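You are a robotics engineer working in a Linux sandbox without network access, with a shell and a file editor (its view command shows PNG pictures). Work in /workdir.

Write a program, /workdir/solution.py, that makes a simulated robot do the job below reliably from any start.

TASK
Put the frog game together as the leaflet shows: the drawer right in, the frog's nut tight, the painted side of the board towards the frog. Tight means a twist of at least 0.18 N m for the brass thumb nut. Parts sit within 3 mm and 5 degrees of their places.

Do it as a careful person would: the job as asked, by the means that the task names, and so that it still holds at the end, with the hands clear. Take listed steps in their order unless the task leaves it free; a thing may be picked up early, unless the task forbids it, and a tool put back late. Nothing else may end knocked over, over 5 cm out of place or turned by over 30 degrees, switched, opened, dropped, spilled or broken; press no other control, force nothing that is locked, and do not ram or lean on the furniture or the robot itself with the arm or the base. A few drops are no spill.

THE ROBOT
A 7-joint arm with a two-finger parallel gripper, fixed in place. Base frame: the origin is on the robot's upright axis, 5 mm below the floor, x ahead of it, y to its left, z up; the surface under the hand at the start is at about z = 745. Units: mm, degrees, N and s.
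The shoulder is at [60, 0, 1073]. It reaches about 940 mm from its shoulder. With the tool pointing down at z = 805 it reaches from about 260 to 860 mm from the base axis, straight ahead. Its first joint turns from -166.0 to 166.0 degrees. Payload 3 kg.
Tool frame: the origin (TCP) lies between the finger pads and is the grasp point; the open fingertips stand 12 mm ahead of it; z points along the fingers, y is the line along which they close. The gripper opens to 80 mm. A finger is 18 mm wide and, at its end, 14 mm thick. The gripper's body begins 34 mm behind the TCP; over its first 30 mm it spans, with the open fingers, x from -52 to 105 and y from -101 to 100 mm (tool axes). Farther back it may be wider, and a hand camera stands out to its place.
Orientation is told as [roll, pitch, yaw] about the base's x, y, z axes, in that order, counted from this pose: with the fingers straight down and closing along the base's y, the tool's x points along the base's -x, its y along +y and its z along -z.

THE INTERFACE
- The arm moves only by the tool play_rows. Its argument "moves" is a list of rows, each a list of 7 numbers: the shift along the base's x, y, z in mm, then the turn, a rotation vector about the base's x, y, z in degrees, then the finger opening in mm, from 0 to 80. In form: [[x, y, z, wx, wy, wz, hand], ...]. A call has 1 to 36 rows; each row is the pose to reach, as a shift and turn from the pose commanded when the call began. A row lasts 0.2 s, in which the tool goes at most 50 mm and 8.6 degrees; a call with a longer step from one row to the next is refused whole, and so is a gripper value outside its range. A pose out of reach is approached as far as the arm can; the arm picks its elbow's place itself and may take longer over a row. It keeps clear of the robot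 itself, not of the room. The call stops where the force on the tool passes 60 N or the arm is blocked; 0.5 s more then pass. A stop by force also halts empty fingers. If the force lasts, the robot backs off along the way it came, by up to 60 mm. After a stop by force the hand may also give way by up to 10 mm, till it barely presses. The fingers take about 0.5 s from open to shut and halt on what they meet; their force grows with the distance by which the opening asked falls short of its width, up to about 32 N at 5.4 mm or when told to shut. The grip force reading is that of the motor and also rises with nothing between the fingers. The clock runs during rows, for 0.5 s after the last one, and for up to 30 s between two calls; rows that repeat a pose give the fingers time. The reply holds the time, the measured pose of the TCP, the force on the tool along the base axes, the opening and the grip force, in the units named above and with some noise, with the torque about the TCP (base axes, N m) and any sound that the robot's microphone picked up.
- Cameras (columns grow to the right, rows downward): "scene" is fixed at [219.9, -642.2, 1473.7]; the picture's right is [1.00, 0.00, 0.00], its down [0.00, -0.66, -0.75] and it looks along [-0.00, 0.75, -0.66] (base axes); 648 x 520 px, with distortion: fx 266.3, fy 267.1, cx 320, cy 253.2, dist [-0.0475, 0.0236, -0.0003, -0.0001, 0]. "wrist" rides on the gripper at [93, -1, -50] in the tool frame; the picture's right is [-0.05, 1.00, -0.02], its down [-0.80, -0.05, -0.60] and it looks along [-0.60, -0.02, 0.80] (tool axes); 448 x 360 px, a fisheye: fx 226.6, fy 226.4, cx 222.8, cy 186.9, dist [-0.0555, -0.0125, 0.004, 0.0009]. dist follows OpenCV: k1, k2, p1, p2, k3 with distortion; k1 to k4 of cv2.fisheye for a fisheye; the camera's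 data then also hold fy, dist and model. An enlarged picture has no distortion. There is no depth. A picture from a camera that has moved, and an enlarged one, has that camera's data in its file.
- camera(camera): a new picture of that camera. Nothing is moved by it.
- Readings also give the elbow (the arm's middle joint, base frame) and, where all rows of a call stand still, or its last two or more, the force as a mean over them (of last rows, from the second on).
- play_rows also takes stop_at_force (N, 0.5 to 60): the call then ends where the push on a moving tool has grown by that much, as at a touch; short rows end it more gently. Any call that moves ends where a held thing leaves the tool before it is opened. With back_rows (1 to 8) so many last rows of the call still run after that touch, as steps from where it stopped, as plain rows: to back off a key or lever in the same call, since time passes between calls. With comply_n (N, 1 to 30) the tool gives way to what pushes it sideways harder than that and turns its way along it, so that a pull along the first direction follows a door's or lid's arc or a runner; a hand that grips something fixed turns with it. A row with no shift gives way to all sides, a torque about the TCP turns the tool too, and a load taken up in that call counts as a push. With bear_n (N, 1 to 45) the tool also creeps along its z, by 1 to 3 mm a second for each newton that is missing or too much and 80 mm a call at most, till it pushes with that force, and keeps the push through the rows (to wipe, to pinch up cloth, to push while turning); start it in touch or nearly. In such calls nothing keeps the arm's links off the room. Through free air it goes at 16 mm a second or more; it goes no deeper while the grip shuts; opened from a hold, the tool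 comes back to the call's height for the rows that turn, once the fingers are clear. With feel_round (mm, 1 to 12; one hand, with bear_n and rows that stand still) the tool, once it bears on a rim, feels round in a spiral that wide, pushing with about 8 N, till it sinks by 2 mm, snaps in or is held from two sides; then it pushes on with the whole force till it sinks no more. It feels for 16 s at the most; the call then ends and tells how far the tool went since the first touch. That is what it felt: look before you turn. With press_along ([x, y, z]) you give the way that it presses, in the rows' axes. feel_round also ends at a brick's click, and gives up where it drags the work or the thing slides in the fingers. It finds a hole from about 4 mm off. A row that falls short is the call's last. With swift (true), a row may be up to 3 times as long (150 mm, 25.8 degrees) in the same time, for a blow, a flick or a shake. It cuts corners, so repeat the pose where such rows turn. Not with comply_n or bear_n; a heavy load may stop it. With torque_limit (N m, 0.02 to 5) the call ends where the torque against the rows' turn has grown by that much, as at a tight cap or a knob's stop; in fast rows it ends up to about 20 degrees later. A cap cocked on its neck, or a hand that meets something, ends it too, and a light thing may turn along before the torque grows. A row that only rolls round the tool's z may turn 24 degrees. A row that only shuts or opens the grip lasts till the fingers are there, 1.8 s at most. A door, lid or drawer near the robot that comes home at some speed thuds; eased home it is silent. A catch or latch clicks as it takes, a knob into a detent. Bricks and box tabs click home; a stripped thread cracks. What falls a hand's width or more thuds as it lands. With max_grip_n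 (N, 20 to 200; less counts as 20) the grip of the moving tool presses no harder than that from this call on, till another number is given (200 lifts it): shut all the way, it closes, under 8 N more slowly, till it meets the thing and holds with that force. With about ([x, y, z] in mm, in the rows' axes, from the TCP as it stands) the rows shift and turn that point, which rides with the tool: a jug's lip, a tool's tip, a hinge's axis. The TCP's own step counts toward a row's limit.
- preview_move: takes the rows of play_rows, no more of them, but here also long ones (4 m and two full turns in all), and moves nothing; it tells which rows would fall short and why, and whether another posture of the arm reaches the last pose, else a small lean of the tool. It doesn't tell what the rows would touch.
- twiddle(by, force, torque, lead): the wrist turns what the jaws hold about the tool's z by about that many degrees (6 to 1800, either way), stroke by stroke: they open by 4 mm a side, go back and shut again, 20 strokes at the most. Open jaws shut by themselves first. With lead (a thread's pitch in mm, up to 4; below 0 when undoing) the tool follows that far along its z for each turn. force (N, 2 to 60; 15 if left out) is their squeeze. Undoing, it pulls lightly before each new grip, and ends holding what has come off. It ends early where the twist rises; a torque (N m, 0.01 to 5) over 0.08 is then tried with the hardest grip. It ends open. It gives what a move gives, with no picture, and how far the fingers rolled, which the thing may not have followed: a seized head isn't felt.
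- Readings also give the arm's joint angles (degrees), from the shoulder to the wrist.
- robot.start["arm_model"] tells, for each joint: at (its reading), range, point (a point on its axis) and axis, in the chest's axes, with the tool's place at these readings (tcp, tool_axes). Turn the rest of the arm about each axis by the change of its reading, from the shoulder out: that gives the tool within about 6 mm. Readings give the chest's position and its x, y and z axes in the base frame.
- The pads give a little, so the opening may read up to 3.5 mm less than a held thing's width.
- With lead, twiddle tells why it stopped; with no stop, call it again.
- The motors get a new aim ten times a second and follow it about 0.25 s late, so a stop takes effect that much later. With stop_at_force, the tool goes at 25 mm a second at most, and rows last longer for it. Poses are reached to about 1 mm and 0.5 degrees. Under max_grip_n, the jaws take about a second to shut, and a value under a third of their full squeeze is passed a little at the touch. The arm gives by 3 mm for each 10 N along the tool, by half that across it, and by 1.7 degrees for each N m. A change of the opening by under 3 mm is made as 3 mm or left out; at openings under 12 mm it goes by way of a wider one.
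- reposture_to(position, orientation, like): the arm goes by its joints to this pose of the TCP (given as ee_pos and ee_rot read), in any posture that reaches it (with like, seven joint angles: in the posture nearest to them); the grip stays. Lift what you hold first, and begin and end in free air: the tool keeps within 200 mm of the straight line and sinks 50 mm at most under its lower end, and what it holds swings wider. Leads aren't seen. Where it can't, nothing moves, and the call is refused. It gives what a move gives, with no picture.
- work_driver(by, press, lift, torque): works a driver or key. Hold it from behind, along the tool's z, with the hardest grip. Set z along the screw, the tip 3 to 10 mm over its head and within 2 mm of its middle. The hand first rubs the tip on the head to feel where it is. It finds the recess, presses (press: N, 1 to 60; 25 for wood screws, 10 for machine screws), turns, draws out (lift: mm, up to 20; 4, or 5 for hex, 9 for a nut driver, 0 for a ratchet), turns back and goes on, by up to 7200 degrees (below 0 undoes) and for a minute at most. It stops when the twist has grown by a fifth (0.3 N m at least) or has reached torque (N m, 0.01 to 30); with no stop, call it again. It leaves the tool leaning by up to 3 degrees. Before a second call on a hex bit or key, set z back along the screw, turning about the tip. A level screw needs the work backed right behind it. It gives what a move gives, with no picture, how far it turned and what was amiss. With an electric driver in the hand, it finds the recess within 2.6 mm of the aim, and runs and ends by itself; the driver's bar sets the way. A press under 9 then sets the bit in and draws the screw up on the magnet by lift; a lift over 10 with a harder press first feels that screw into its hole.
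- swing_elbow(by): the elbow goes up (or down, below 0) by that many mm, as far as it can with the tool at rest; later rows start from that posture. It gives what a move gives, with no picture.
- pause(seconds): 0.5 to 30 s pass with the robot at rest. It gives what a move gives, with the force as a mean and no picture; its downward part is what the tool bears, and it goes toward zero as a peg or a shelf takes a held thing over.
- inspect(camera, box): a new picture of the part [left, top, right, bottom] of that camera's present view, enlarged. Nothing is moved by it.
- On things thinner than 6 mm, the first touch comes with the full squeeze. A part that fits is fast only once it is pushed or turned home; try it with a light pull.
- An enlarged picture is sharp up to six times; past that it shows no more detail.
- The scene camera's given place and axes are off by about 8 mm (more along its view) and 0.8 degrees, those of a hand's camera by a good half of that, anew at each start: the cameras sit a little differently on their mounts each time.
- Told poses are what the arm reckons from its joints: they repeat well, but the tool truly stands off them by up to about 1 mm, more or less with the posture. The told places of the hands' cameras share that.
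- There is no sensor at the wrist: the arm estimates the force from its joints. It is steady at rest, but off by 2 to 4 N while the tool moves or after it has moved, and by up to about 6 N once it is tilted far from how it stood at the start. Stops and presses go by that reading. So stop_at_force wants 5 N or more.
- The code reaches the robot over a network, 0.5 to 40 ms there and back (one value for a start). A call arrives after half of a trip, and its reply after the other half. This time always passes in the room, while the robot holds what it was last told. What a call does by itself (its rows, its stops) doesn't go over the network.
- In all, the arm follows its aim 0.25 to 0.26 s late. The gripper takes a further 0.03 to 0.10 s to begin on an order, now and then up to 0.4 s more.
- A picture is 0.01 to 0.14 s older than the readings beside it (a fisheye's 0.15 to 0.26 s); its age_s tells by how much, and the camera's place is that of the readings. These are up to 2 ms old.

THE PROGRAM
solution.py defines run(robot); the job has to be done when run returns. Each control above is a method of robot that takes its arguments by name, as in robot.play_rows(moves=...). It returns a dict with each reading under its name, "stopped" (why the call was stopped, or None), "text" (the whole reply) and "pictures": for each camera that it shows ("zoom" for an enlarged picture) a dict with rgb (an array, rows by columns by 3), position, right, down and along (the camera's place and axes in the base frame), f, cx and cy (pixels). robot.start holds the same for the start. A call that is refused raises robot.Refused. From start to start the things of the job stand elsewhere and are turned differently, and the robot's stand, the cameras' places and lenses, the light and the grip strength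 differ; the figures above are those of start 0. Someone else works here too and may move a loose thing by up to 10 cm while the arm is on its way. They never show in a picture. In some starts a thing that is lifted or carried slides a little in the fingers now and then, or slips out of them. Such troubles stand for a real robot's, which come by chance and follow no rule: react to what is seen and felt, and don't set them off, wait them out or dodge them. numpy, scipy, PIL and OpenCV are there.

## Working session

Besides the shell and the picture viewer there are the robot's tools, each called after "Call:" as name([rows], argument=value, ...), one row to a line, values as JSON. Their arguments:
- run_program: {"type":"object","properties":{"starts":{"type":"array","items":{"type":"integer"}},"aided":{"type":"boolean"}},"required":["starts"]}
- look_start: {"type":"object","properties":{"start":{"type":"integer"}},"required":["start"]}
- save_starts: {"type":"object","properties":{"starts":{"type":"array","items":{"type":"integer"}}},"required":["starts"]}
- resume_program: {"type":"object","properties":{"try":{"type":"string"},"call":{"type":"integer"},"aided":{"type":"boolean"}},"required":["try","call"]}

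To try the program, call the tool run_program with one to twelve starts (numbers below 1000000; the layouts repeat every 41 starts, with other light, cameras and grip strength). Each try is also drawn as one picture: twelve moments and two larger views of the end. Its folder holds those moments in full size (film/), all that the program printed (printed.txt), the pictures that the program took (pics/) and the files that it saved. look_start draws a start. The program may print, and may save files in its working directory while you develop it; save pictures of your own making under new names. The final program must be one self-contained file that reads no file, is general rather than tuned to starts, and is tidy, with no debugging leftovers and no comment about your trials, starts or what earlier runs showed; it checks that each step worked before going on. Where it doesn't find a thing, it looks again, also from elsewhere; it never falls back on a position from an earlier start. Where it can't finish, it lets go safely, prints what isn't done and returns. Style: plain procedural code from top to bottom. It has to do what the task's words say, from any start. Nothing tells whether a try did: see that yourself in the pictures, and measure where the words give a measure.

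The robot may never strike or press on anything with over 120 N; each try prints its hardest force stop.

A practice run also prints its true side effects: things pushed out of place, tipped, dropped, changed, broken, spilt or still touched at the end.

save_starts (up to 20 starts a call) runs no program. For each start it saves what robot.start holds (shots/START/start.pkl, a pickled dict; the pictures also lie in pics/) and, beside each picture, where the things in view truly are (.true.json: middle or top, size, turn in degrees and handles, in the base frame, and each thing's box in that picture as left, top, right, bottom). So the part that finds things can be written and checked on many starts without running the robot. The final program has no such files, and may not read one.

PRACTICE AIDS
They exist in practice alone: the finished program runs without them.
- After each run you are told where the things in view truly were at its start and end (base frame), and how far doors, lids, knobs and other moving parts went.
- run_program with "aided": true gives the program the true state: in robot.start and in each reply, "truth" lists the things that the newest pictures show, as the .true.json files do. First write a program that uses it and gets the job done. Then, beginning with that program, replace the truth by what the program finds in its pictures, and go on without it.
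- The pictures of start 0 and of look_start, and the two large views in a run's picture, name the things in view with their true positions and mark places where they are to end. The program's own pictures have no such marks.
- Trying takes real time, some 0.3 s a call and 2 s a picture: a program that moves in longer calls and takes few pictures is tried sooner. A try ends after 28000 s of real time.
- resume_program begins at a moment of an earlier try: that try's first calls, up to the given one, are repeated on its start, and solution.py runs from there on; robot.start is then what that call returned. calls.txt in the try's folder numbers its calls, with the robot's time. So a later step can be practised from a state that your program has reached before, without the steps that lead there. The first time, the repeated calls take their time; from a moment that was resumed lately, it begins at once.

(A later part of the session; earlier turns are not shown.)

```bash
cd /workdir && wc -l src/*.py dev/*.py && cat src/10_geom.py src/15_shapes.py src/20_motion.py
```

```text
   76 src/10_geom.py
   90 src/15_shapes.py
  110 src/20_motion.py
  257 src/30_pictures.py
   80 dev/base.py
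   57 dev/cal.py
   50 dev/cam.py
   25 dev/dbg.py
   26 dev/e1.py
    9 dev/e2.py
   11 dev/e3.py
   33 dev/e4.py
   21 dev/e5.py
   12 dev/e6.py
   19 dev/e7.py
   11 dev/e8.py
   20 dev/e8a.py
    6 dev/m1.py
   22 dev/meas.py
   11 dev/mont.py
   27 dev/off.py
   91 dev/old_edges.py
 1064 total
"""Put the frog game together: drawer, frog, thumb nut, paddle wheel, hoops, back board.

Poses are 4 x 4 matrices in the base frame (mm). The parts' shapes are given for a
case 250 mm wide; W["k"] is the measured scale of the game at hand.
"""
import cv2
import numpy as np
from scipy import ndimage
from scipy.optimize import least_squares
from scipy.spatial import ConvexHull
from scipy.spatial.transform import Rotation

W = {}  # what is known of the robot and the table, filled in as the job goes on
X, Y, Z = np.eye(3)


# ---------------------------------------------------------------- geometry

def shift(x=0.0, y=0.0, z=0.0):
    pose = np.eye(4)
    pose[:3, 3] = x, y, z
    return pose


def turn(x=0.0, y=0.0, z=0.0):
    """The pose of a rotation vector, in degrees."""
    pose = np.eye(4)
    pose[:3, :3] = cv2.Rodrigues(np.radians([x, y, z], dtype=float))[0]
    return pose


def upright(x, y, z, yaw):
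    return shift(x, y, z) @ turn(z=yaw)


def nudged(pose, six):
    """The pose after a shift and a turn in its own axes."""
    return pose @ shift(*six[:3]) @ turn(*six[3:6])


def inverse(pose):
    return np.linalg.inv(pose)


def place(pose, points):
    return np.asarray(points, float) @ pose[:3, :3].T + pose[:3, 3]


def rotvec(pose):
    return Rotation.from_matrix(pose[:3, :3]).as_rotvec(degrees=True)


def heading(v):
    return np.degrees(np.arctan2(v[1], v[0]))


def yaw_of(pose):
    return heading(pose[:3, 0])


def tilt_of(pose):
    return np.degrees(np.arccos(np.clip(pose[2, 2], -1, 1)))


def wrap(angle, low=-180.0):
    return (angle - low) % 360 + low


def unit(v):
    return v / (np.linalg.norm(v, axis=-1, keepdims=True) + 1e-12)


def corners(xs, ys, zs):
    return np.array([[x, y, z] for x in xs for y in ys for z in zs], float)


# ---------------------------------------------------------------- shapes

# A shape is a list of convex solids, each a colour, its corners and their hull.

def solid(colour, points):
    points = np.array(points, float)
    return colour, points, ConvexHull(points)


def block(colour, xs, ys, zs):
    return solid(colour, corners(xs, ys, zs))


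def ring(centre, r, axis=Z, n=24):
    u = unit(np.cross(axis, X if abs(axis[0]) < 0.9 else Y))
    a = np.linspace(0, 2 * np.pi, n, endpoint=False)[:, None]
    return np.array(centre) + r * (np.cos(a) * u + np.sin(a) * np.cross(axis, u))


def rod(colour, a, b, r, n=12):
    axis = unit(np.subtract(b, a, dtype=float))
    return solid(colour, [*ring(a, r, axis, n), *ring(b, r, axis, n)])


def egg(colour, centre, radii, lean=0.0):
    ball = np.vstack([ring(Z * np.sin(a), np.cos(a), n=12) for a in np.linspace(-1.4, 1.4, 7)])
    return solid(colour, place(shift(*centre) @ turn(x=lean), 1.015 * ball * radii))


def moved(shape, pose):
    return [solid(colour, place(pose, points)) for colour, points, _ in shape]


DECK = 69.0  # the case's frame is the middle of its deck, this high over the table
HOLES = np.array([[-80, -45, 0], [-80, 20, 0], [0, -45, 0], [80, -45, 0]], float)
SIDES = (-1, 1)
WIRE = [(24, 0, 0), *[(24 * np.cos(a), 0, 37.8 + 24 * np.sin(a)) for a in np.linspace(0, np.pi, 11)],
        (-24, 0, 0)]
SHAPES = {
    "case": [block("red", (-125, 125), (-80, 80), (-66, -14)),
             block("deck", (-125, 125), (-80, 80), (-14, 0)),
             *[rod("white", h, h + 0.05 * Z, 17.95, 32) for h in HOLES],
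             *[rod("hole", h, h + 0.1 * Z, 15.85, 32) for h in HOLES],
             *[block("wood", (100 * s, 122 * s), (55.5, 79.5), (0, 50)) for s in SIDES],
             *[block("any", (19 * s, 23.5 * s), (-53.8, -36.2), (0, 35)) for s in SIDES]],
    "drawer": [block("wood", (-112, 112), (-54.5, 75.5), (0, 4)),
               *[block("wood", (x - 3, x + 3), (-54.5, 75.5), (0, 41)) for x in (-109, -37.5, 37.5, 109)],
               block("wood", (-109, 109), (75.5, 81.5), (0, 41)),
               block("yellow", (-112, 112), (-62.5, -54.5), (2, 44.5)),
               rod("wood", (0, -81.5, 22), (0, -74, 22), 10)],
    "frog": [solid("brass", [(x, y * s, z) for x, y in ((-40.5, 12), (-24, 24), (24, 24), (74.5, 12))
                             for s in SIDES for z in (0, 4)]),
             *[rod("hole", (x, 0, 3.95), (x, 0, 4.05), 3.5, 16) for x in (-33, 62)],
             egg("green", (0, 5, 19), (18, 19, 16)),
             egg("green", (0, -17, 30), (19, 18, 7), 10),
             egg("green", (0, -9, 45), (19.5, 19, 7), -44),
             *[egg("green", (17 * s, 7, 15), (6.7, 16, 10)) for s in SIDES],
             *[egg("green", (14 * s, -16, 19), (4.5, 4.5, 15)) for s in SIDES],
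             *[egg("any", (11 * s, -3, 53), (5.5, 5.5, 5.5)) for s in SIDES]],
    "nut": [rod("brass", (0, 0, 4), (0, 0, 14), 12.05, 32), rod("any", (0, 0, 0), (0, 0, 4), 8),
            *[rod("hole", (0, 0, z - 0.05), (0, 0, z + 0.05), 3.3, 16) for z in (0, 14)]],
    "wheel": [*[solid(colour, place(turn(x=a), corners((-18, 18), (2.5, 17), (-1.3, 1.3))))
                for colour, a in (("yellow", 45), ("red", 135), ("yellow", 225), ("red", 315))],
              rod("any", (-31, 0, 0), (31, 0, 0), 3)],
    "hoop": [rod("brass", a, b, 3.05) for a, b in zip(WIRE, WIRE[1:])],
    "board": [block("blue", (-108, 108), (-4, 4), (0, 120))],
    "groove": [block("wood", (-70, 70), (5 * s, 30 * s), (0, 26)) for s in SIDES],
    "drilled": [block("wood", (-85, 85), (-18, 18), (0, 18))],
}
SHAPES["rack"] = SHAPES["drilled"] + [s for x in (-45, 45) for s in moved(SHAPES["hoop"], shift(x, 0, 6))]


def shape_of(name):
    return SHAPES[name.split()[-1]]


def points_of(name, pose):
    return place(pose, np.vstack([points for _, points, _ in shape_of(name)]) * W["k"])


def hand_solids(gap):
    """The corners of the pads, the fingers and the hand's body, in the hand's frame."""
    solids = [corners((-22, 22), (-101, 101), (34, 95))]
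    for s in SIDES:
        y = s * (gap / 2 + np.array([0, 14.5, 8, 12, 26.5]))
        solids.append(corners((-9.3, 9.3), y[:2], (-12.2, 6)))
        solids.append(np.vstack([corners((-9.3, 9.3), y[1:3], [6]), corners((-10.5, 10.5), y[3:], (23, 36))]))
    return solids


# ---------------------------------------------------------------- moving the arm

# The hand's frame is the tool's turned upright: z runs up the fingers, the camera is at -x.
SHOULDER = np.array([60.0, 0.0, 1073.0])


def call(control, **arguments):
    """Use a control of the robot and keep its readings."""
    reply = getattr(W["robot"], control)(**arguments)
    if "ee_pos" in reply:
        W["hand"] = shift(*reply["ee_pos"])
        W["hand"][:3, :3] = Rotation.from_euler("xyz", reply["ee_rot"], degrees=True).as_matrix()
        W["gap"], W["joints"] = reply["finger_gap"], reply["joint angles"]
        W["force"], W["torque"] = np.array(reply["wrist_force"]), np.array(reply["wrist_torque"])
    return reply


def bearing(point):
    return heading(point[:2] - SHOULDER[:2])


def radius(point):
    return np.linalg.norm(point[:2] - SHOULDER[:2])


def polar(angle, distance, z):
    return np.array([*(SHOULDER + distance * turn(z=angle)[:3, 0])[:2], z])


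def twist_and_lean(pose):
    """The hand's turn about the upright, counted from its bearing, and the rest of its rotation."""
    q = Rotation.from_matrix(pose[:3, :3]).as_quat()
    yaw = 2 * np.degrees(np.arctan2(q[2], q[3]))
    away = bearing(pose[:3, 3])
    return wrap(yaw - away, -135), rotvec(turn(z=-away) @ pose @ turn(z=away - yaw))


def wrist_of(pose):
    flange = place(pose, [0, 0, 207])
    inward = SHOULDER - flange
    return flange + 88 * unit(inward - pose[:3, 2] * (inward @ pose[:3, 2]))


def in_reach(pose):
    stretch = np.linalg.norm(wrist_of(pose) - SHOULDER)
    return 215 < stretch < 712 and -108 < twist_and_lean(pose)[0] < 198


def between(a, b, step, step_turn):
    """Evenly spaced poses on the straight way from a to b."""
    way, spin = b[:3, 3] - a[:3, 3], rotvec(b @ inverse(a))
    n = int(max(np.linalg.norm(way) / step, np.linalg.norm(spin) / step_turn)) + 1
    return [shift(*(a[:3, 3] + way * t)) @ turn(*(spin * t)) @ shift(*-a[:3, 3]) @ a
            for t in np.arange(1, n + 1) / n]


def play(rows, **options):
    moves = [[*map(float, row), float(W["opening"])] for row in rows]
    return call("play_rows", moves=moves, **options)["stopped"]


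def move(*poses, step=40.0, step_turn=7.5, **options):
    """Go through the poses in straight lines. Returns why the arm stopped early, or None."""
    path = [W["hand"]]
    for pose in poses:
        path += between(path[-1], pose, step, step_turn)
    for first in range(1, len(path), 36):
        start = path[first - 1]
        rows = [[*(p[:3, 3] - start[:3, 3]), *rotvec(p @ inverse(start))] for p in path[first:first + 36]]
        stopped = play(rows, **options)
        if stopped:
            return stopped
    return None


def off_by(a, b):
    return np.linalg.norm(a[:3, 3] - b[:3, 3]), np.linalg.norm(rotvec(a @ inverse(b)))


def settle(pose):
    """Take out what the joints' friction left of the way to a pose."""
    for _ in range(3):
        distance, angle = off_by(W["hand"], pose)
        if distance < 0.45 and angle < 0.35:
            break
        play([0.7 * np.r_[pose[:3, 3] - W["hand"][:3, 3], rotvec(pose @ inverse(W["hand"]))]])


def fingers(opening, **options):
    W["opening"] = float(np.clip(opening, 0, 80))
    play([np.zeros(6)] * 2, **options)


def arc(a, b, height, pull=0.0):
    """A way from a up to the height, round the robot (pull mm nearer to it) and down to b."""
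    (twist_a, lean_a), (twist_b, lean_b) = twist_and_lean(a), twist_and_lean(b)
    twist_a = wrap(twist_a, -W["joints"][6] - 180)
    start = np.r_[bearing(a[:3, 3]), radius(a[:3, 3]), max(a[2, 3], height), twist_a, lean_a]
    end = np.r_[bearing(b[:3, 3]), radius(b[:3, 3]), max(b[2, 3], height), twist_b, lean_b]
    change = np.abs(end - start)
    spin = abs(end[0] + end[3] - start[0] - start[3]) + np.linalg.norm(change[4:])
    n = int(max((change[0] * 13 + change[1] + change[2] + 3 * pull) / 38, spin / 7)) + 1
    path = []
    for t in np.linspace(0, 1, n + 1):
        away, distance, z, twist, *lean = start + t * (end - start)
        point = polar(away, distance - pull * np.sin(np.pi * t), z)
        path.append(upright(*point, away) @ turn(*lean) @ turn(z=twist))
    return path + [b]
```

```bash
cd /workdir && cat src/30_pictures.py && cat dev/off.py dev/dbg.py
```

```text
# ---------------------------------------------------------------- pictures

def project(pic, points, eye=None):
    eye = pic["eye"] if eye is None else eye
    d = (np.asarray(points, float) - eye[:3, 3]) @ eye[:3, :3]
    if pic.get("model") == "fisheye":
        r = np.hypot(d[..., 0], d[..., 1]) + 1e-9
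        t = np.minimum(np.arctan2(r, d[..., 2]), 1.5)
        gain = t * np.polyval([*pic["dist"][3::-1], 1], t * t) / r
    else:
        gain = 1 / np.maximum(d[..., 2], 1.0)
    return np.stack([pic["cx"] + pic["f"] * d[..., 0] * gain,
                     pic["cy"] + pic.get("fy", pic["f"]) * d[..., 1] * gain], -1)


def sample(image, pixels):
    pixels = np.clip(pixels, -9, 9999).astype(np.float32)
    return cv2.remap(image, pixels[..., 0], pixels[..., 1], cv2.INTER_LINEAR)


def fill(image, pixels, value):
    outline = cv2.convexHull((np.clip(pixels, -3e4, 3e4) * 16).astype(np.int32))
    cv2.fillConvexPoly(image, outline, value, shift=4)


def ramp(value, none, full):
    return np.clip((value - none) / (full - none), 0, 1)


def likenesses(image):
    """For each colour of the game, how much each pixel looks like it."""
    hue, rich, bright = cv2.split(cv2.cvtColor(cv2.GaussianBlur(image, (0, 0), 0.6) / 255, cv2.COLOR_RGB2HSV))

    def near(centre, width, least):
        return (ramp(np.abs(wrap(hue - centre)), width + 5, width - 3) * ramp(rich, least - 0.06, least + 0.06)
                * ramp(bright, 0.06, 0.14))

    warm = near(47, 26, 0.19)
    golden = ramp((hue - 37) / 12 + (rich - 0.53) / 0.2, -0.3, 0.6)
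    brass = warm * (0.5 + 0.5 * golden)
    return {"deck": near(162, 24, 0.2), "green": near(103, 24, 0.27), "blue": near(222, 18, 0.4),
            "red": near(6, 17, 0.36), "wood": warm * (1 - 0.5 * golden), "brass": brass, "yellow": brass,
            "white": ramp(rich, 0.32, 0.18) * ramp(bright, 0.25, 0.45), "hole": ramp(bright, 0.36, 0.16),
            "any": 0 * hue, "gaudy": ramp(rich, 0.15, 0.27) * ramp(bright, 0.06, 0.14)}


def developed(pic):
    """Add the camera's pose, a colour-balanced image and the part that the hand leaves clear."""
    pic = dict(pic, hand=W["hand"], told=shift(*pic["position"]))
    pic["told"][:3, :3] = Rotation.from_matrix(np.array([pic["right"], pic["down"], pic["along"]]).T).as_matrix()
    pic["eye"] = nudged(pic["told"], W["mount"])
    image = pic["rgb"].astype(np.float32)
    cast = "wide cast" if pic.get("model") == "fisheye" else "zoom cast"
    if cast not in W:
        top, low = image.max(2), image.min(2)
        grey = image[(low > 0.65 * top) & (top > 50) & (top < 245)]
        W[cast] = np.median(grey / grey.mean(1, keepdims=True), 0)
    pic["image"] = image / W[cast]
    pic["like"] = likenesses(pic["image"])
    clear = np.ones(image.shape[:2], np.float32)
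    for points in hand_solids(W["gap"]):
        spread = points[:, None, None] + np.linspace(0, 1, 7)[:, None] * (points[:, None] - points[:, None, None])
        fill(clear, project(pic, place(W["hand"], spread.reshape(-1, 3))), 0)
    if pic.get("model") == "fisheye":
        rows, columns = np.indices(clear.shape)
        clear[np.hypot(columns - pic["cx"], rows - pic["cy"]) > 0.94 * pic["f"]] = 0
    pic["clear"] = cv2.erode(clear, np.ones((5, 5)))
    return pic


def wide():
    pic = W["wide"] = developed(call("camera", camera="wrist")["pictures"]["wrist"])
    return pic


def eye_in_hand():
    return nudged(inverse(W["wide"]["hand"]) @ W["wide"]["told"], W["mount"])


def enlarged(points):
    """An enlarged wrist picture that takes in the points, as far as they are in view."""
    size = np.array(W["wide"]["rgb"].shape[1::-1], float)
    pixels = project(W["wide"], points, W["hand"] @ eye_in_hand())
    low = np.clip(pixels.min(0), [30, 5], size - [70, 45])
    high = np.clip(pixels.max(0), low + 40, size - [30, 5])
    return developed(call("inspect", camera="wrist", box=[*map(float, (*low, *high))])["pictures"]["zoom"])


def viewpoint(target, distance, yaw, slant):
    """The hand's pose from which the camera looks at the target, slant degrees off straight down."""
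    eye = eye_in_hand()
    hand = turn(z=yaw) @ turn(y=np.degrees(np.arctan2(eye[0, 2], -eye[2, 2])) - slant)
    return shift(*(target - place(hand @ eye, [0, 0, distance]))) @ hand


def level_pixels(pic, frame, half, cell):
    """The pixels of a grid on the frame's xy plane: columns along x, rows along y."""
    xs, ys = (np.arange(-int(h / cell), int(h / cell) + 1) * cell for h in half)
    return project(pic, place(frame, np.stack([*np.meshgrid(xs, ys), np.zeros((len(ys), len(xs)))], -1)))


def without_others(pic, name):
    """The picture with the leaflet and the other known things blanked out."""
    clear = pic["clear"].copy()
    for other, pose in W["at"].items():
        if other != name and name != "case":
            for _, points, _ in shape_of(other):
                fill(clear, project(pic, place(pose, points * W["k"])), 0)
    return dict(pic, clear=np.minimum(cv2.erode(clear, np.ones((3, 3))), pic["clear"]))


# ---------------------------------------------------------------- fitting shapes to pictures

def first_hits(shape, eye, points):
    """The colour that each ray from the eye through a point meets first, and at what share of the way."""
    nearest, colours = np.full(len(points), np.inf), np.full(len(points), "any", object)
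    for colour, _, hull in shape:
        rate = (points - eye) @ hull.equations[:, :3].T
        share = -(hull.equations @ [*eye, 1]) / np.where(rate == 0, 1e-12, rate)
        enter = np.where(rate < 0, share, 0).max(1)
        hit = (enter < np.where(rate >= 0, share, np.inf).min(1)) & (enter < nearest)
        nearest[hit], colours[hit] = enter[hit], colour
    return colours, nearest


def outline_of(pic, name, pose):
    """Samples of the thing's visible outlines in its own frame: points, outward directions
    and the colours inside and outside."""
    shape, eye = shape_of(name), place(inverse(pose), pic["eye"][:3, 3]) / W["k"]
    spacing = np.ptp(points_of(name, np.eye(4)), axis=0).max() / 60 + 1
    points, outward, own = [], [], []
    for colour, vertices, hull in shape:
        facing = hull.equations @ [*eye, 1] > 0
        for face, corner in np.argwhere(facing[:, None] & ~facing[hull.neighbors] & (colour != "any")):
            a, b = vertices[np.delete(hull.simplices[face], corner)]
            n = int(np.linalg.norm(b - a) / spacing + {"hole": 1.0, "green": 0.0}.get(colour, 0.6))
            if n:
                out = unit(np.cross(b - a, a - eye))
                points += list(a + (np.arange(n)[:, None] + 0.5) / n * (b - a))
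                outward += [out * np.sign(out @ (a - vertices.mean(0)))] * n
                own += [colour] * n
    points, outward, own = np.array(points), np.array(outward), np.array(own, object)
    inside, inside_at = first_hits(shape, eye, points - 0.3 * outward)
    outside, outside_at = first_hits(shape, eye, points + 0.9 * outward)
    seen = (inside == own) & (inside_at > 0.95) & (outside != own) & (outside_at > 0.97)
    return points[seen] * W["k"], outward[seen], own[seen], outside[seen]


def find_edges(pic, outline, pose, reach):
    """Seek the outline's edges within reach (mm). Returns the points whose edge was found,
    the edges' pixels and normals, and how many points were in view."""
    points, outward, own, outside = outline
    if reach < 2:  # the frog's body is known only roughly
        points, outward, own, outside = (column[own != "green"] for column in outline)
    at = project(pic, place(pose, points))
    across = np.cross(outward, unit(points - place(inverse(pose), pic["eye"][:3, 3])))
    along = unit(project(pic, place(pose, points + 0.1 * across)) - at)
    normal = np.stack([-along[:, 1], along[:, 0]], 1)
    rate = 10 * np.sum(normal * (project(pic, place(pose, points + 0.1 * outward)) - at), 1)
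    normal *= np.sign(rate)[:, None]
    span = np.clip(reach * np.median(np.abs(rate)), 1.5, 60) + 3
    steps = np.arange(-span, span, 0.5)
    pixels = at[:, None] + steps[:, None] * normal[:, None]
    likeness = np.zeros(pixels.shape[:2])
    for colour in {*own, *outside}:
        likeness += sample(pic["like"][colour], pixels) * (1.0 * (own == colour) - (outside == colour))[:, None]
    drop = (ndimage.maximum_filter1d(likeness, 7, axis=1, origin=3)
            - ndimage.minimum_filter1d(likeness, 7, axis=1, origin=-3))
    slope = ndimage.gaussian_filter1d(sample(pic["image"], pixels), 1.6, axis=1, order=1, mode="nearest")
    slope = 2 * np.linalg.norm(slope - 0.5 * slope.mean(2, keepdims=True), axis=2)
    clear = ndimage.minimum_filter1d(sample(pic["clear"], pixels) > 0.99, 7, axis=1)
    crest = (slope == ndimage.maximum_filter1d(slope, 3, axis=1)) & clear & (np.abs(steps) < span - 2.9)
    score = crest * np.sqrt(slope) * ramp(drop, 0.15, 0.7) * (1 - 0.5 * (steps / span) ** 2)
    best, rows = np.clip(np.argmax(score, 1), 1, len(steps) - 2), np.arange(len(at))
    before, peak, after = (slope[rows, best + i] for i in (-1, 0, 1))
    offset = steps[best] + 0.25 * np.clip((after - before) / (2 * peak - before - after + 1e-9), -1, 1)
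    found = score[rows, best] > 0.4
    return points[found], (at + offset[:, None] * normal)[found], normal[found], clear[:, len(steps) // 2].sum()


def edge_misses(pic, edges, pose, eye=None, scale=1.0):
    """How many pixels each found edge lies off the outline."""
    points, pixels, normal, _ = edges
    return np.sum((project(pic, place(pose, points * scale), eye) - pixels) * normal, 1)


def solve(misses, values, slack, noise):
    """Robust least squares for values that should stay within about slack of zero."""
    for _ in range(6):
        miss = misses(values)
        rates = np.stack([(misses(values + 0.01 * e) - miss) / 0.01 for e in np.eye(len(values))], 1)
        weight = 0.3 / (noise ** 2 + miss ** 2)
        normal = rates.T @ (rates * weight[:, None]) + np.diag(1 / np.square(slack))
        values = values - np.linalg.solve(normal, rates.T @ (weight * miss) + values / np.square(slack))
    return values


def fit(pics, name, pose, slack, reaches=(6, 3, 1.5, 1)):
    """Fit a thing's outline to pictures. slack: how far it may lie off along and about the base's axes.
    Returns the pose and the share of the outline that the pictures bear out."""
    def varied(six):
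        return shift(*(pose[:3, 3] + six[:3])) @ turn(*six[3:]) @ shift(*-pose[:3, 3]) @ pose

    def misses(six):
        return np.concatenate([edge_misses(p, e, varied(six)) for p, e in zip(pics, edges)])

    values = np.zeros(6)
    sharpness = pics[0]["f"] / max(place(inverse(pics[0]["eye"]), pose[:3, 3])[2], 60)
    for reach in reaches:
        edges = [find_edges(p, outline_of(p, name, varied(values)), varied(values), reach) for p in pics]
        values = solve(misses, values, slack, max(0.6, 0.3 * reach * sharpness))
    borne_out = np.sum(np.abs(misses(values)) < max(1.2, 0.6 * sharpness))
    return varied(values), borne_out / max(sum(e[3] for e in edges), 25)


def match(pics, name, rest, centre, window, yaws):
    """Slide and turn a thing's coloured silhouette over pictures, round a centre. rest is its pose
    at x = y = yaw = 0. Returns the best score, 1 at most, and its pose."""
    points = points_of(name, rest)
    middle = (points.min(0) + points.max(0)) / 2
    rest, size = shift(*-middle[:2]) @ rest, np.linalg.norm(np.ptp(points, axis=0))
    cell = size / 110 + 0.5
    n, m = int(0.72 * size / cell) + 5, int(window / cell) + 1
    frame = shift(centre[0], centre[1], middle[2])
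    colours = sorted({colour for colour, _, _ in shape_of(name)} - {"any"})
    scores = np.zeros((len(yaws), 2 * m + 1, 2 * m + 1))
    for pic in pics:
        pixels = level_pixels(pic, frame, [(n + m + 0.5) * cell] * 2, cell)
        clear = sample(pic["clear"], pixels)
        like = [sample(pic["like"][colour], pixels) for colour in colours]
        around = np.max([v for v, colour in zip(like, colours) if colour not in ("white", "hole")], 0) * clear
        eye = pic["eye"][:3, 3] - frame[:3, 3]
        for i, yaw in enumerate(yaws):
            pose = turn(z=yaw) @ shift(z=-middle[2]) @ rest
            solids = [(colour, place(pose, vertices * W["k"])) for colour, vertices, _ in shape_of(name)]
            drawn = np.zeros((2 * n + 1, 2 * n + 1), np.uint8)
            for colour, v in sorted(solids, key=lambda s: s[1][:, 2].max()):
                flat = eye[:2] + (v[:, :2] - eye[:2]) * eye[2] / np.maximum(eye[2] - v[:, 2:], 1)
                fill(drawn, flat / cell + n, 99 if colour == "any" else colours.index(colour) + 1)
            masks = [np.float32(drawn == j + 1) for j in range(len(colours))]
            weights = np.array([mask.sum() + 1e-6 for mask in masks]) ** 0.5
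            for mask, v, weight in zip(masks, like, weights):
                scores[i] += cv2.matchTemplate((2 * v - 1) * clear, mask, cv2.TM_CCORR) / weight / weights.sum()
            band = np.float32((cv2.dilate(drawn, np.ones((9, 9))) > 0) & (drawn == 0))
            scores[i] -= cv2.matchTemplate(around, band, cv2.TM_CCORR) / band.sum()
    i, row, column = np.unravel_index(np.argmax(scores), scores.shape)
    x, y = centre[0] + (column - m) * cell, centre[1] + (row - m) * cell
    return scores.max() / len(pics), upright(x, y, 0, yaws[i]) @ rest, (x, y), yaws[i]


def search(pics, name, rests, centre, window):
    """The best match of a thing near a centre, in any of its ways to rest and turned any way."""
    rough = [(*match(pics, name, rest, centre, window, np.arange(0, 360, 10)), rest) for rest in rests]
    _, _, centre, yaw, rest = max(rough, key=lambda found: found[0])
    return match(pics, name, rest, centre, 12, yaw + np.arange(-8, 9, 2))[:2]


import sys,glob,pickle,time; sys.path.insert(0,'/workdir/dev')
import cam
for f in sorted(glob.glob('/workdir/src/*.py')): exec(compile(open(f).read(),f,'exec'))
np.set_printoptions(precision=2,suppress=True,linewidth=170)
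def load(f):
    p=cam.L(f)
    if 'tcp' in p: h=np.eye(4); h[:3,:3]=p['R']@np.diag([-1,1,-1]); h[:3,3]=p['tcp']; p['hand']=h
    W['hand']=p['hand']; W['gap']=p['gap']
    if 'W' in p: W.update(p['W'])
    return developed(p)
def reset(): W.clear(); W.update(mount=np.zeros(6),k=1.,at={})
NM={'frog game case':('case',(0,0,9.5)),'scoring drawer':('drawer',(0,0,-22.25)),'green frog':('frog',(-17,5.6,-29.3)),'paddle wheel':('wheel',(0,0,0)),'painted back board':('board',(0,0,-60)),'brass thumb nut':('nut',(0,0,-7)),'brass hoop':('hoop',(0,0,-32.4))}
def truth(s):
    T=cam.truth(s%41); k=T[0]['size'][0]/250; o={}; hs=[]
    for t in T:
        if t['name'] in NM:
            n,d=NM[t['name']]; o[n]=upright(*t['centre'],t['yaw'])@shift(*np.array(d)*k)
            if n=='hoop': hs.append(o[n])
    if len(hs)==2: o['rack']=upright(*(hs[0][:2,3]+hs[1][:2,3])/2,T[0]['foot_top_z'][0],yaw_of(hs[0]))
    return o,k,T[0]['foot_top_z'][0]
def draw(pic,name,pose,im=None,reach=1):
    im=pic['rgb'].copy() if im is None else im
    o=outline_of(pic,name,pose); e=find_edges(pic,o,pose,reach)
    for pts,c in ((project(pic,place(pose,o[0])),(255,0,0)),(project(pic,place(pose,e[0])),(0,255,255))):
        for q in pts:
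            if np.abs(q).max()<5000: cv2.circle(im,tuple((q*8).round().astype(int).tolist()),7,c,-1,cv2.LINE_AA,3)
    return im
import pickle
def sh(t=''): print(t,W['hand'][:3,3],np.round(Rotation.from_matrix(W['hand'][:3,:3]).as_euler('xyz',degrees=True),1),'F',W['force'],W['torque'],'gap',W['gap'],'j',W['joints'][2],W['joints'][6])
def scene(P,rad,name):
    if 'sc' not in W: W['sc']=W['robot'].start['pictures'].get('scene') or W['robot'].camera(camera='scene')['pictures']['scene']
    pic=W['sc']; d=np.asarray(P,float)-pic['position']; x,y,z=d@pic['right'],d@pic['down'],d@pic['along']
    u,v=x/z,y/z; k=pic['dist']; r2=u*u+v*v; g=1+k[0]*r2+k[1]*r2**2; u,v=pic['cx']+pic['f']*u*g,pic['cy']+pic['f']*v*g; h=pic['f']*rad/z
    try: cv2.imwrite(name+'.png',W['robot'].inspect(camera='scene',box=[float(x) for x in (u-h*1.25,v-h,u+h*1.25,v+h)])['pictures']['zoom']['rgb'][:,:,::-1])
    except W['robot'].Refused as e: print(e)
def keep(name,box=None):
    r=W['robot'].camera(camera='wrist') if box is None else W['robot'].inspect(camera='wrist',box=box)
    pic=dict(list(r['pictures'].values())[0]); pic.update(hand=W['hand'],gap=W['gap'],T=r.get('truth'))
    pickle.dump(pic,open(name+'.pkl','wb')); cv2.imwrite(name+'.png',pic['rgb'][:,:,::-1]); return pic
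def tr(pic,n): print([(t['centre'],t['yaw'],t['tilt'],t['foot_top_z']) for t in pic['T'] if n in t['name']])
def dump(pic,name,*things):
    d={k:v for k,v in pic.items() if k not in('like','image','clear')}; d['gap']=W['gap']; d['things']=things
    d['W']={k:W[k] for k in ('mount','k','table','wide cast','zoom cast') if k in W}; d['W']['at']=dict(W['at'])
    pickle.dump(d,open(name+'.pkl','wb')); im=pic['rgb'].copy()
    for n,pose in things:
        o=outline_of(pic,n,pose); e=find_edges(pic,o,pose,1)
        for pts,c in ((project(pic,place(pose,o[0])),(255,0,0)),(project(pic,place(pose,e[0])),(0,255,255))):
            for q in pts:
                if np.abs(q).max()<5000: cv2.circle(im,tuple((q*8).round().astype(int).tolist()),7,c,-1,cv2.LINE_AA,3)
    cv2.imwrite(name+'.png',im[:,:,::-1])
np.set_printoptions(precision=2,suppress=True,linewidth=200)
def six(p): return np.r_[p[:3,3],rotvec(p)]
```

```bash
cd /workdir && cat dev/cal.py dev/e8a.py dev/e8.py dev/e7.py; ls runs
```

```text
import sys; sys.path.insert(0,'/workdir/dev')
import cam, pickle
exec(open('/workdir/src/10_geom.py').read()); exec(open('/workdir/dev/old_edges.py').read())
np.set_printoptions(precision=2,suppress=True,linewidth=170)
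def load(f):
    p=cam.L(f); e=np.eye(4); e[:3,:3]=Rotation.from_matrix(np.array([p['right'],p['down'],p['along']]).T).as_matrix(); e[:3,3]=p['position']
    p['told']=e; p['eye']=e; p['image']=p['rgb'].astype(np.float32); p['clear']=np.ones(p['rgb'].shape[:2],np.float32)
    t=np.eye(4); t[:3,:3]=p['R']; t[:3,3]=p['tcp']; p['tool']=t
    return p
HOLES=np.array([[-80,-45,0],[80,-45,0],[-80,20,0],[0,-45,0.]])
RINGS=np.vstack([circle(h,r,c) for h in HOLES for r,c in ((17.9,WHITE),(15.8,-WHITE))])
def seam(sg,g=(8.75,49.5,-6)):
    x,y,z=g
    return np.vstack([line((x,sg*y,z+1),(x,sg*y,z+13),-sg*Y,WHITE,12),line((x-1.5,sg*y,z),(-x+1.5,sg*y,z),-sg*Y,WHITE,12)])
def seam_edges(pic,sg):
    o=posed(seam(sg),pic['tool']); im=np.log(pic['image']@WHITE+8).astype(np.float32)
    a=project(pic,o[:,:3]-.8*o[:,6:9]); b=project(pic,o[:,:3]+.8*o[:,6:9])
    g=corners(np.arange(-150,151,3),np.arange(-150,151,3),[0])[:,:2]
    sc=np.minimum(sample(im,a+g[:,None])-sample(im,b+g[:,None]),1)*(sample(pic['clear'],b+g[:,None])>.99)
    d=g[np.argmax(sc.mean(1))]
    q=dict(pic,cx=pic['cx']+d[0],cy=pic['cy']+d[1])
    return find_edges(q,o,1.0)
def draw(pic,o,e=None):
    im=pic['rgb'].copy()
    for i,q in enumerate(project(pic,o[:,:3])):
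        if np.abs(q).max()<5000: cv2.circle(im,tuple((q*8).round().astype(int).tolist()),8,(255,0,255),-1,cv2.LINE_AA,3)
    return im
if __name__=='__main__':
    data=[]
    for s in (1,10,19,34,32):
        F=[load(f'runs/011_start{s}/{n}.pkl') for n in('fl','fr')]; C=[load(f'runs/011_start{s}/c{i}.pkl') for i in range(4)]
        t=C[0]['T']['frog game case']; k=t['size'][0]/250
        tr=np.array([*t['centre'][:2],t['foot_top_z'][0]+70*k,t['yaw'],k*250])
        FE=[seam_edges(p,sg) for p,sg in zip(F,(-1,1))]
        def res(x,CE,g=(8.75,49.5,-6),F=F,C=C,FE=FE,sc=.5):
            r=[x[:3]/4,x[3:6]/.4,x[11:].reshape(-1,6)[:,:3].ravel()/.3,x[11:].reshape(-1,6)[:,3:].ravel()/.04]
            for p,sg,e in zip(F,(-1,1),FE): r.append(.5*softened(edge_misses(p,posed(seam(sg,g),p['tool']),e,nudged(p['told'],x[:6])),1.))
            o=posed(RINGS,upright(*x[6:10]),x[10]/250)
            for i,(p,e) in enumerate(zip(C,CE)): r.append(softened(edge_misses(p,o,e,nudged(p['told'],x[:6]+x[11+6*i:17+6*i])),sc))
            return np.concatenate(r)
        x=np.r_[np.zeros(6),tr,np.zeros(24)]
        x=least_squares(res,x,args=([],)).x; x[6:11]=tr
        for reach in (5,2,1,1):
            for i,p in enumerate(C): p['eye']=nudged(p['told'],x[:6]+x[11+6*i:17+6*i])
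            CE=[find_edges(p,posed(RINGS,upright(*x[6:10]),x[10]/250),reach) for p in C]
            r=least_squares(res,x,args=(CE,),kwargs=dict(sc=reach/2)); x=r.x
        print(s,x[:6],'err',x[6:11]-tr,'sd',np.sqrt(np.diag(np.linalg.inv(r.jac.T@r.jac)))[:11],'nuis',np.abs(x[11:].reshape(-1,6)).max(0),[int(e[2].sum()) for e in FE+CE],r.cost.round())
        data.append((res,x,CE,tr))
    def allres(y):
        o=[]
        for i,(res,x,CE,tr) in enumerate(data):
            x=y[4+35*i:39+35*i]; o+=[res(x,CE,y[:3]),(x[6:11]-tr-[0,0,y[3],0,0])/[.6,.6,.6,.3,.3]]
        return np.concatenate(o)
    r=least_squares(allres,np.r_[8.75,49.5,-6,0,*[d[1] for d in data]],max_nfev=15); y=r.x
    print(y[:4],np.sqrt(np.diag(np.linalg.inv(r.jac.T@r.jac)))[:4])
    for i,d in enumerate(data): x=y[4+35*i:39+35*i]; print(x[:6],x[6:11]-d[3],np.abs(x[11:].reshape(-1,6)).max(0))
    np.save('dev/cal1.npy',y[4:39])
def trav(p,h=950): 
    s=move(*arc(W['hand'],p,h))
    if s: print(s)
def start(robot,op=80):
    W.update(robot=robot,opening=op,k=1.052,at={},mount=np.array([-1.5,-0.1,7.0,0.47,-0.1,-0.05]),table=747.8); call('pause',seconds=.5); wide()
    W['zoom cast']=np.float32([.99,1.03,.98])
def around(n,p,m): return (points_of(n,p)[:,None]+corners((-m,m),(-m,m),(-m/2,m/2))).reshape(-1,3)
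def pick(n,xy,rest,yaw,g,op,slant=25):
    W['opening']=80
    c=np.array([*xy,W['table']+(60 if n=='board' else 20)]); trav(viewpoint(c,300 if n=='board' else 240,yaw,slant)); p=enlarged(c+corners(*[(-100,100) if n=='board' else (-55,55)]*2,[0]))
    sc,q=search([p],n,[shift(z=W['table']+rest*W['k'])],c,20); q,ql=fit([p],n,q,(10,10,.5,.1,.1,10)); dump(p,n+'_0',(n,q))
    G=g(q); W['opening']=op; trav(shift(z=50)@G,0); settle(shift(z=50)@G); move(G,step=12); settle(G); fingers(0); sh('grip '+n); held=inverse(W['hand'])@q
    move(shift(z=25)@W['hand'],step=5); sh('lift'); return held
def aim(n,held,C,seat,up):
    k=W['k']
    trav(shift(z=up)@C@seat@inverse(held),1020 if n=='board' else 960)
    p=enlarged(around(n,W['hand']@held,8)); q,ql=fit([p],n,W['hand']@held,(2,2,2,3,3,3)); dump(p,n+'_1',(n,q)); h2=inverse(W['hand'])@q; print('held',six(inverse(held)@h2),ql)
    p=enlarged(place(C,corners((-125,125),(-80,80),[0])*k)); C2,ql=fit([p],'case',C,(5,5,1,.2,.2,3)); dump(p,n+'_2',('case',C2)); print('case',six(inverse(C)@C2),ql)
    return h2,C2
def rel(C,held): return six(inverse(C)@W['hand']@held)/[*[W['k']]*3,1,1,1]
def run(robot):
    start(robot); k=W['k']; C=upright(612.6,224.5,820.4,-39.3)
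    held=pick('frog',(650,-142),0,-21,lambda q:q@upright(0,-13*k,38*k+3,90),65)
    seat=shift(0,20*k,0); held,C=aim('frog',held,C,seat,26)
    T=C@seat@inverse(held); move(shift(z=21)@T); settle(shift(z=20)@T); print(rel(C,held))
    print(move(shift(z=-4)@T,step=2,stop_at_force=8)); sh(); print(rel(C,held)); fingers(60); move(shift(z=80)@W['hand']); tr(keep('frog_3'),'frog')
    held=pick('nut',(746,-188),0,-14,lambda q:upright(*q[:3,3],-14)@shift(z=14*k-7+12),40)
    seat=upright(62*k,20*k,4*k,135+yaw_of(held)); held,C=aim('nut',held,C,seat,22)
    T=C@seat@inverse(held); move(shift(z=17)@T); settle(shift(z=16)@T); print(rel(C,held))
    print(move(shift(z=0)@T,step=2,stop_at_force=6)); sh(); print(rel(C,held)); scene(W['hand'][:3,3],60,'nut_s')
    print(call('twiddle',by=90,force=15,torque=0.3,lead=1.0)['text']); print(rel(C,held)); keep('nut_3',[150,170,290,310]);scene(W['hand'][:3,3],60,'nut_s2')
def trav(p,h=950): 
    s=move(*arc(W['hand'],p,h))
    if s: print(s)
def run(robot):
    W['robot']=robot; W['opening']=80; call('pause',seconds=.5); k=1.052
    C=upright(605.56,215.5,820.6,-39.3); z=820.6-69*k
    D=upright(368.8,476.2,z,-146.8); g=upright(37.5*k,-15,41*k-14,90)
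    W['opening']=30
    trav(shift(z=60)@D@g); settle(shift(z=60)@D@g); move(D@g,step=15); settle(D@g); sh(); fingers(0); sh('grip')
    keep('d_g'); move(shift(z=40)@D@g,step=10); sh('lift'); tr(keep('d_l'),'drawer')
    T=lambda d:C@shift(0,(-80-81.5)*k+d,-57.5*k)@g
    trav(T(-15),980); settle(T(-15)); sh('front'); tr(keep('d_f'),'drawer'); keep('d_fz',[20,120,428,360]); scene(place(C,[0,-100,-40]),130,'s1')
    print(move(T(60),step=5,stop_at_force=8)); sh('in'); p=keep('d_in');tr(p,'drawer');tr(p,'case'); scene(place(C,[0,-100,-40]),130,'s2')
    fingers(25); move(shift(z=80)@W['hand']); p=keep('d_r');tr(p,'drawer');tr(p,'case')
    W['opening']=0
    Pp=lambda y:C@shift(0,y,-36*k+3)@turn(z=90)@turn(y=-20)
    move(shift(z=60)@Pp(-225),Pp(-225));
    for y in (-150,-125,-115,-110,-105,-100): print(move(Pp(y),step=5,stop_at_force=15)); sh(y)
    move(Pp(-130),shift(z=100)@Pp(-150));p=keep('d_e');tr(p,'drawer');tr(p,'case'); scene(place(C,[0,-100,-40]),130,'s3')
002_start1
005_start1
006_start1
007_start1
008_start16
008_start28
008_start3
008_start30
008_start6
008_start9
009_start1
010_start1
011_start1
011_start10
011_start19
011_start32
011_start34
012_start1
013_start1
```

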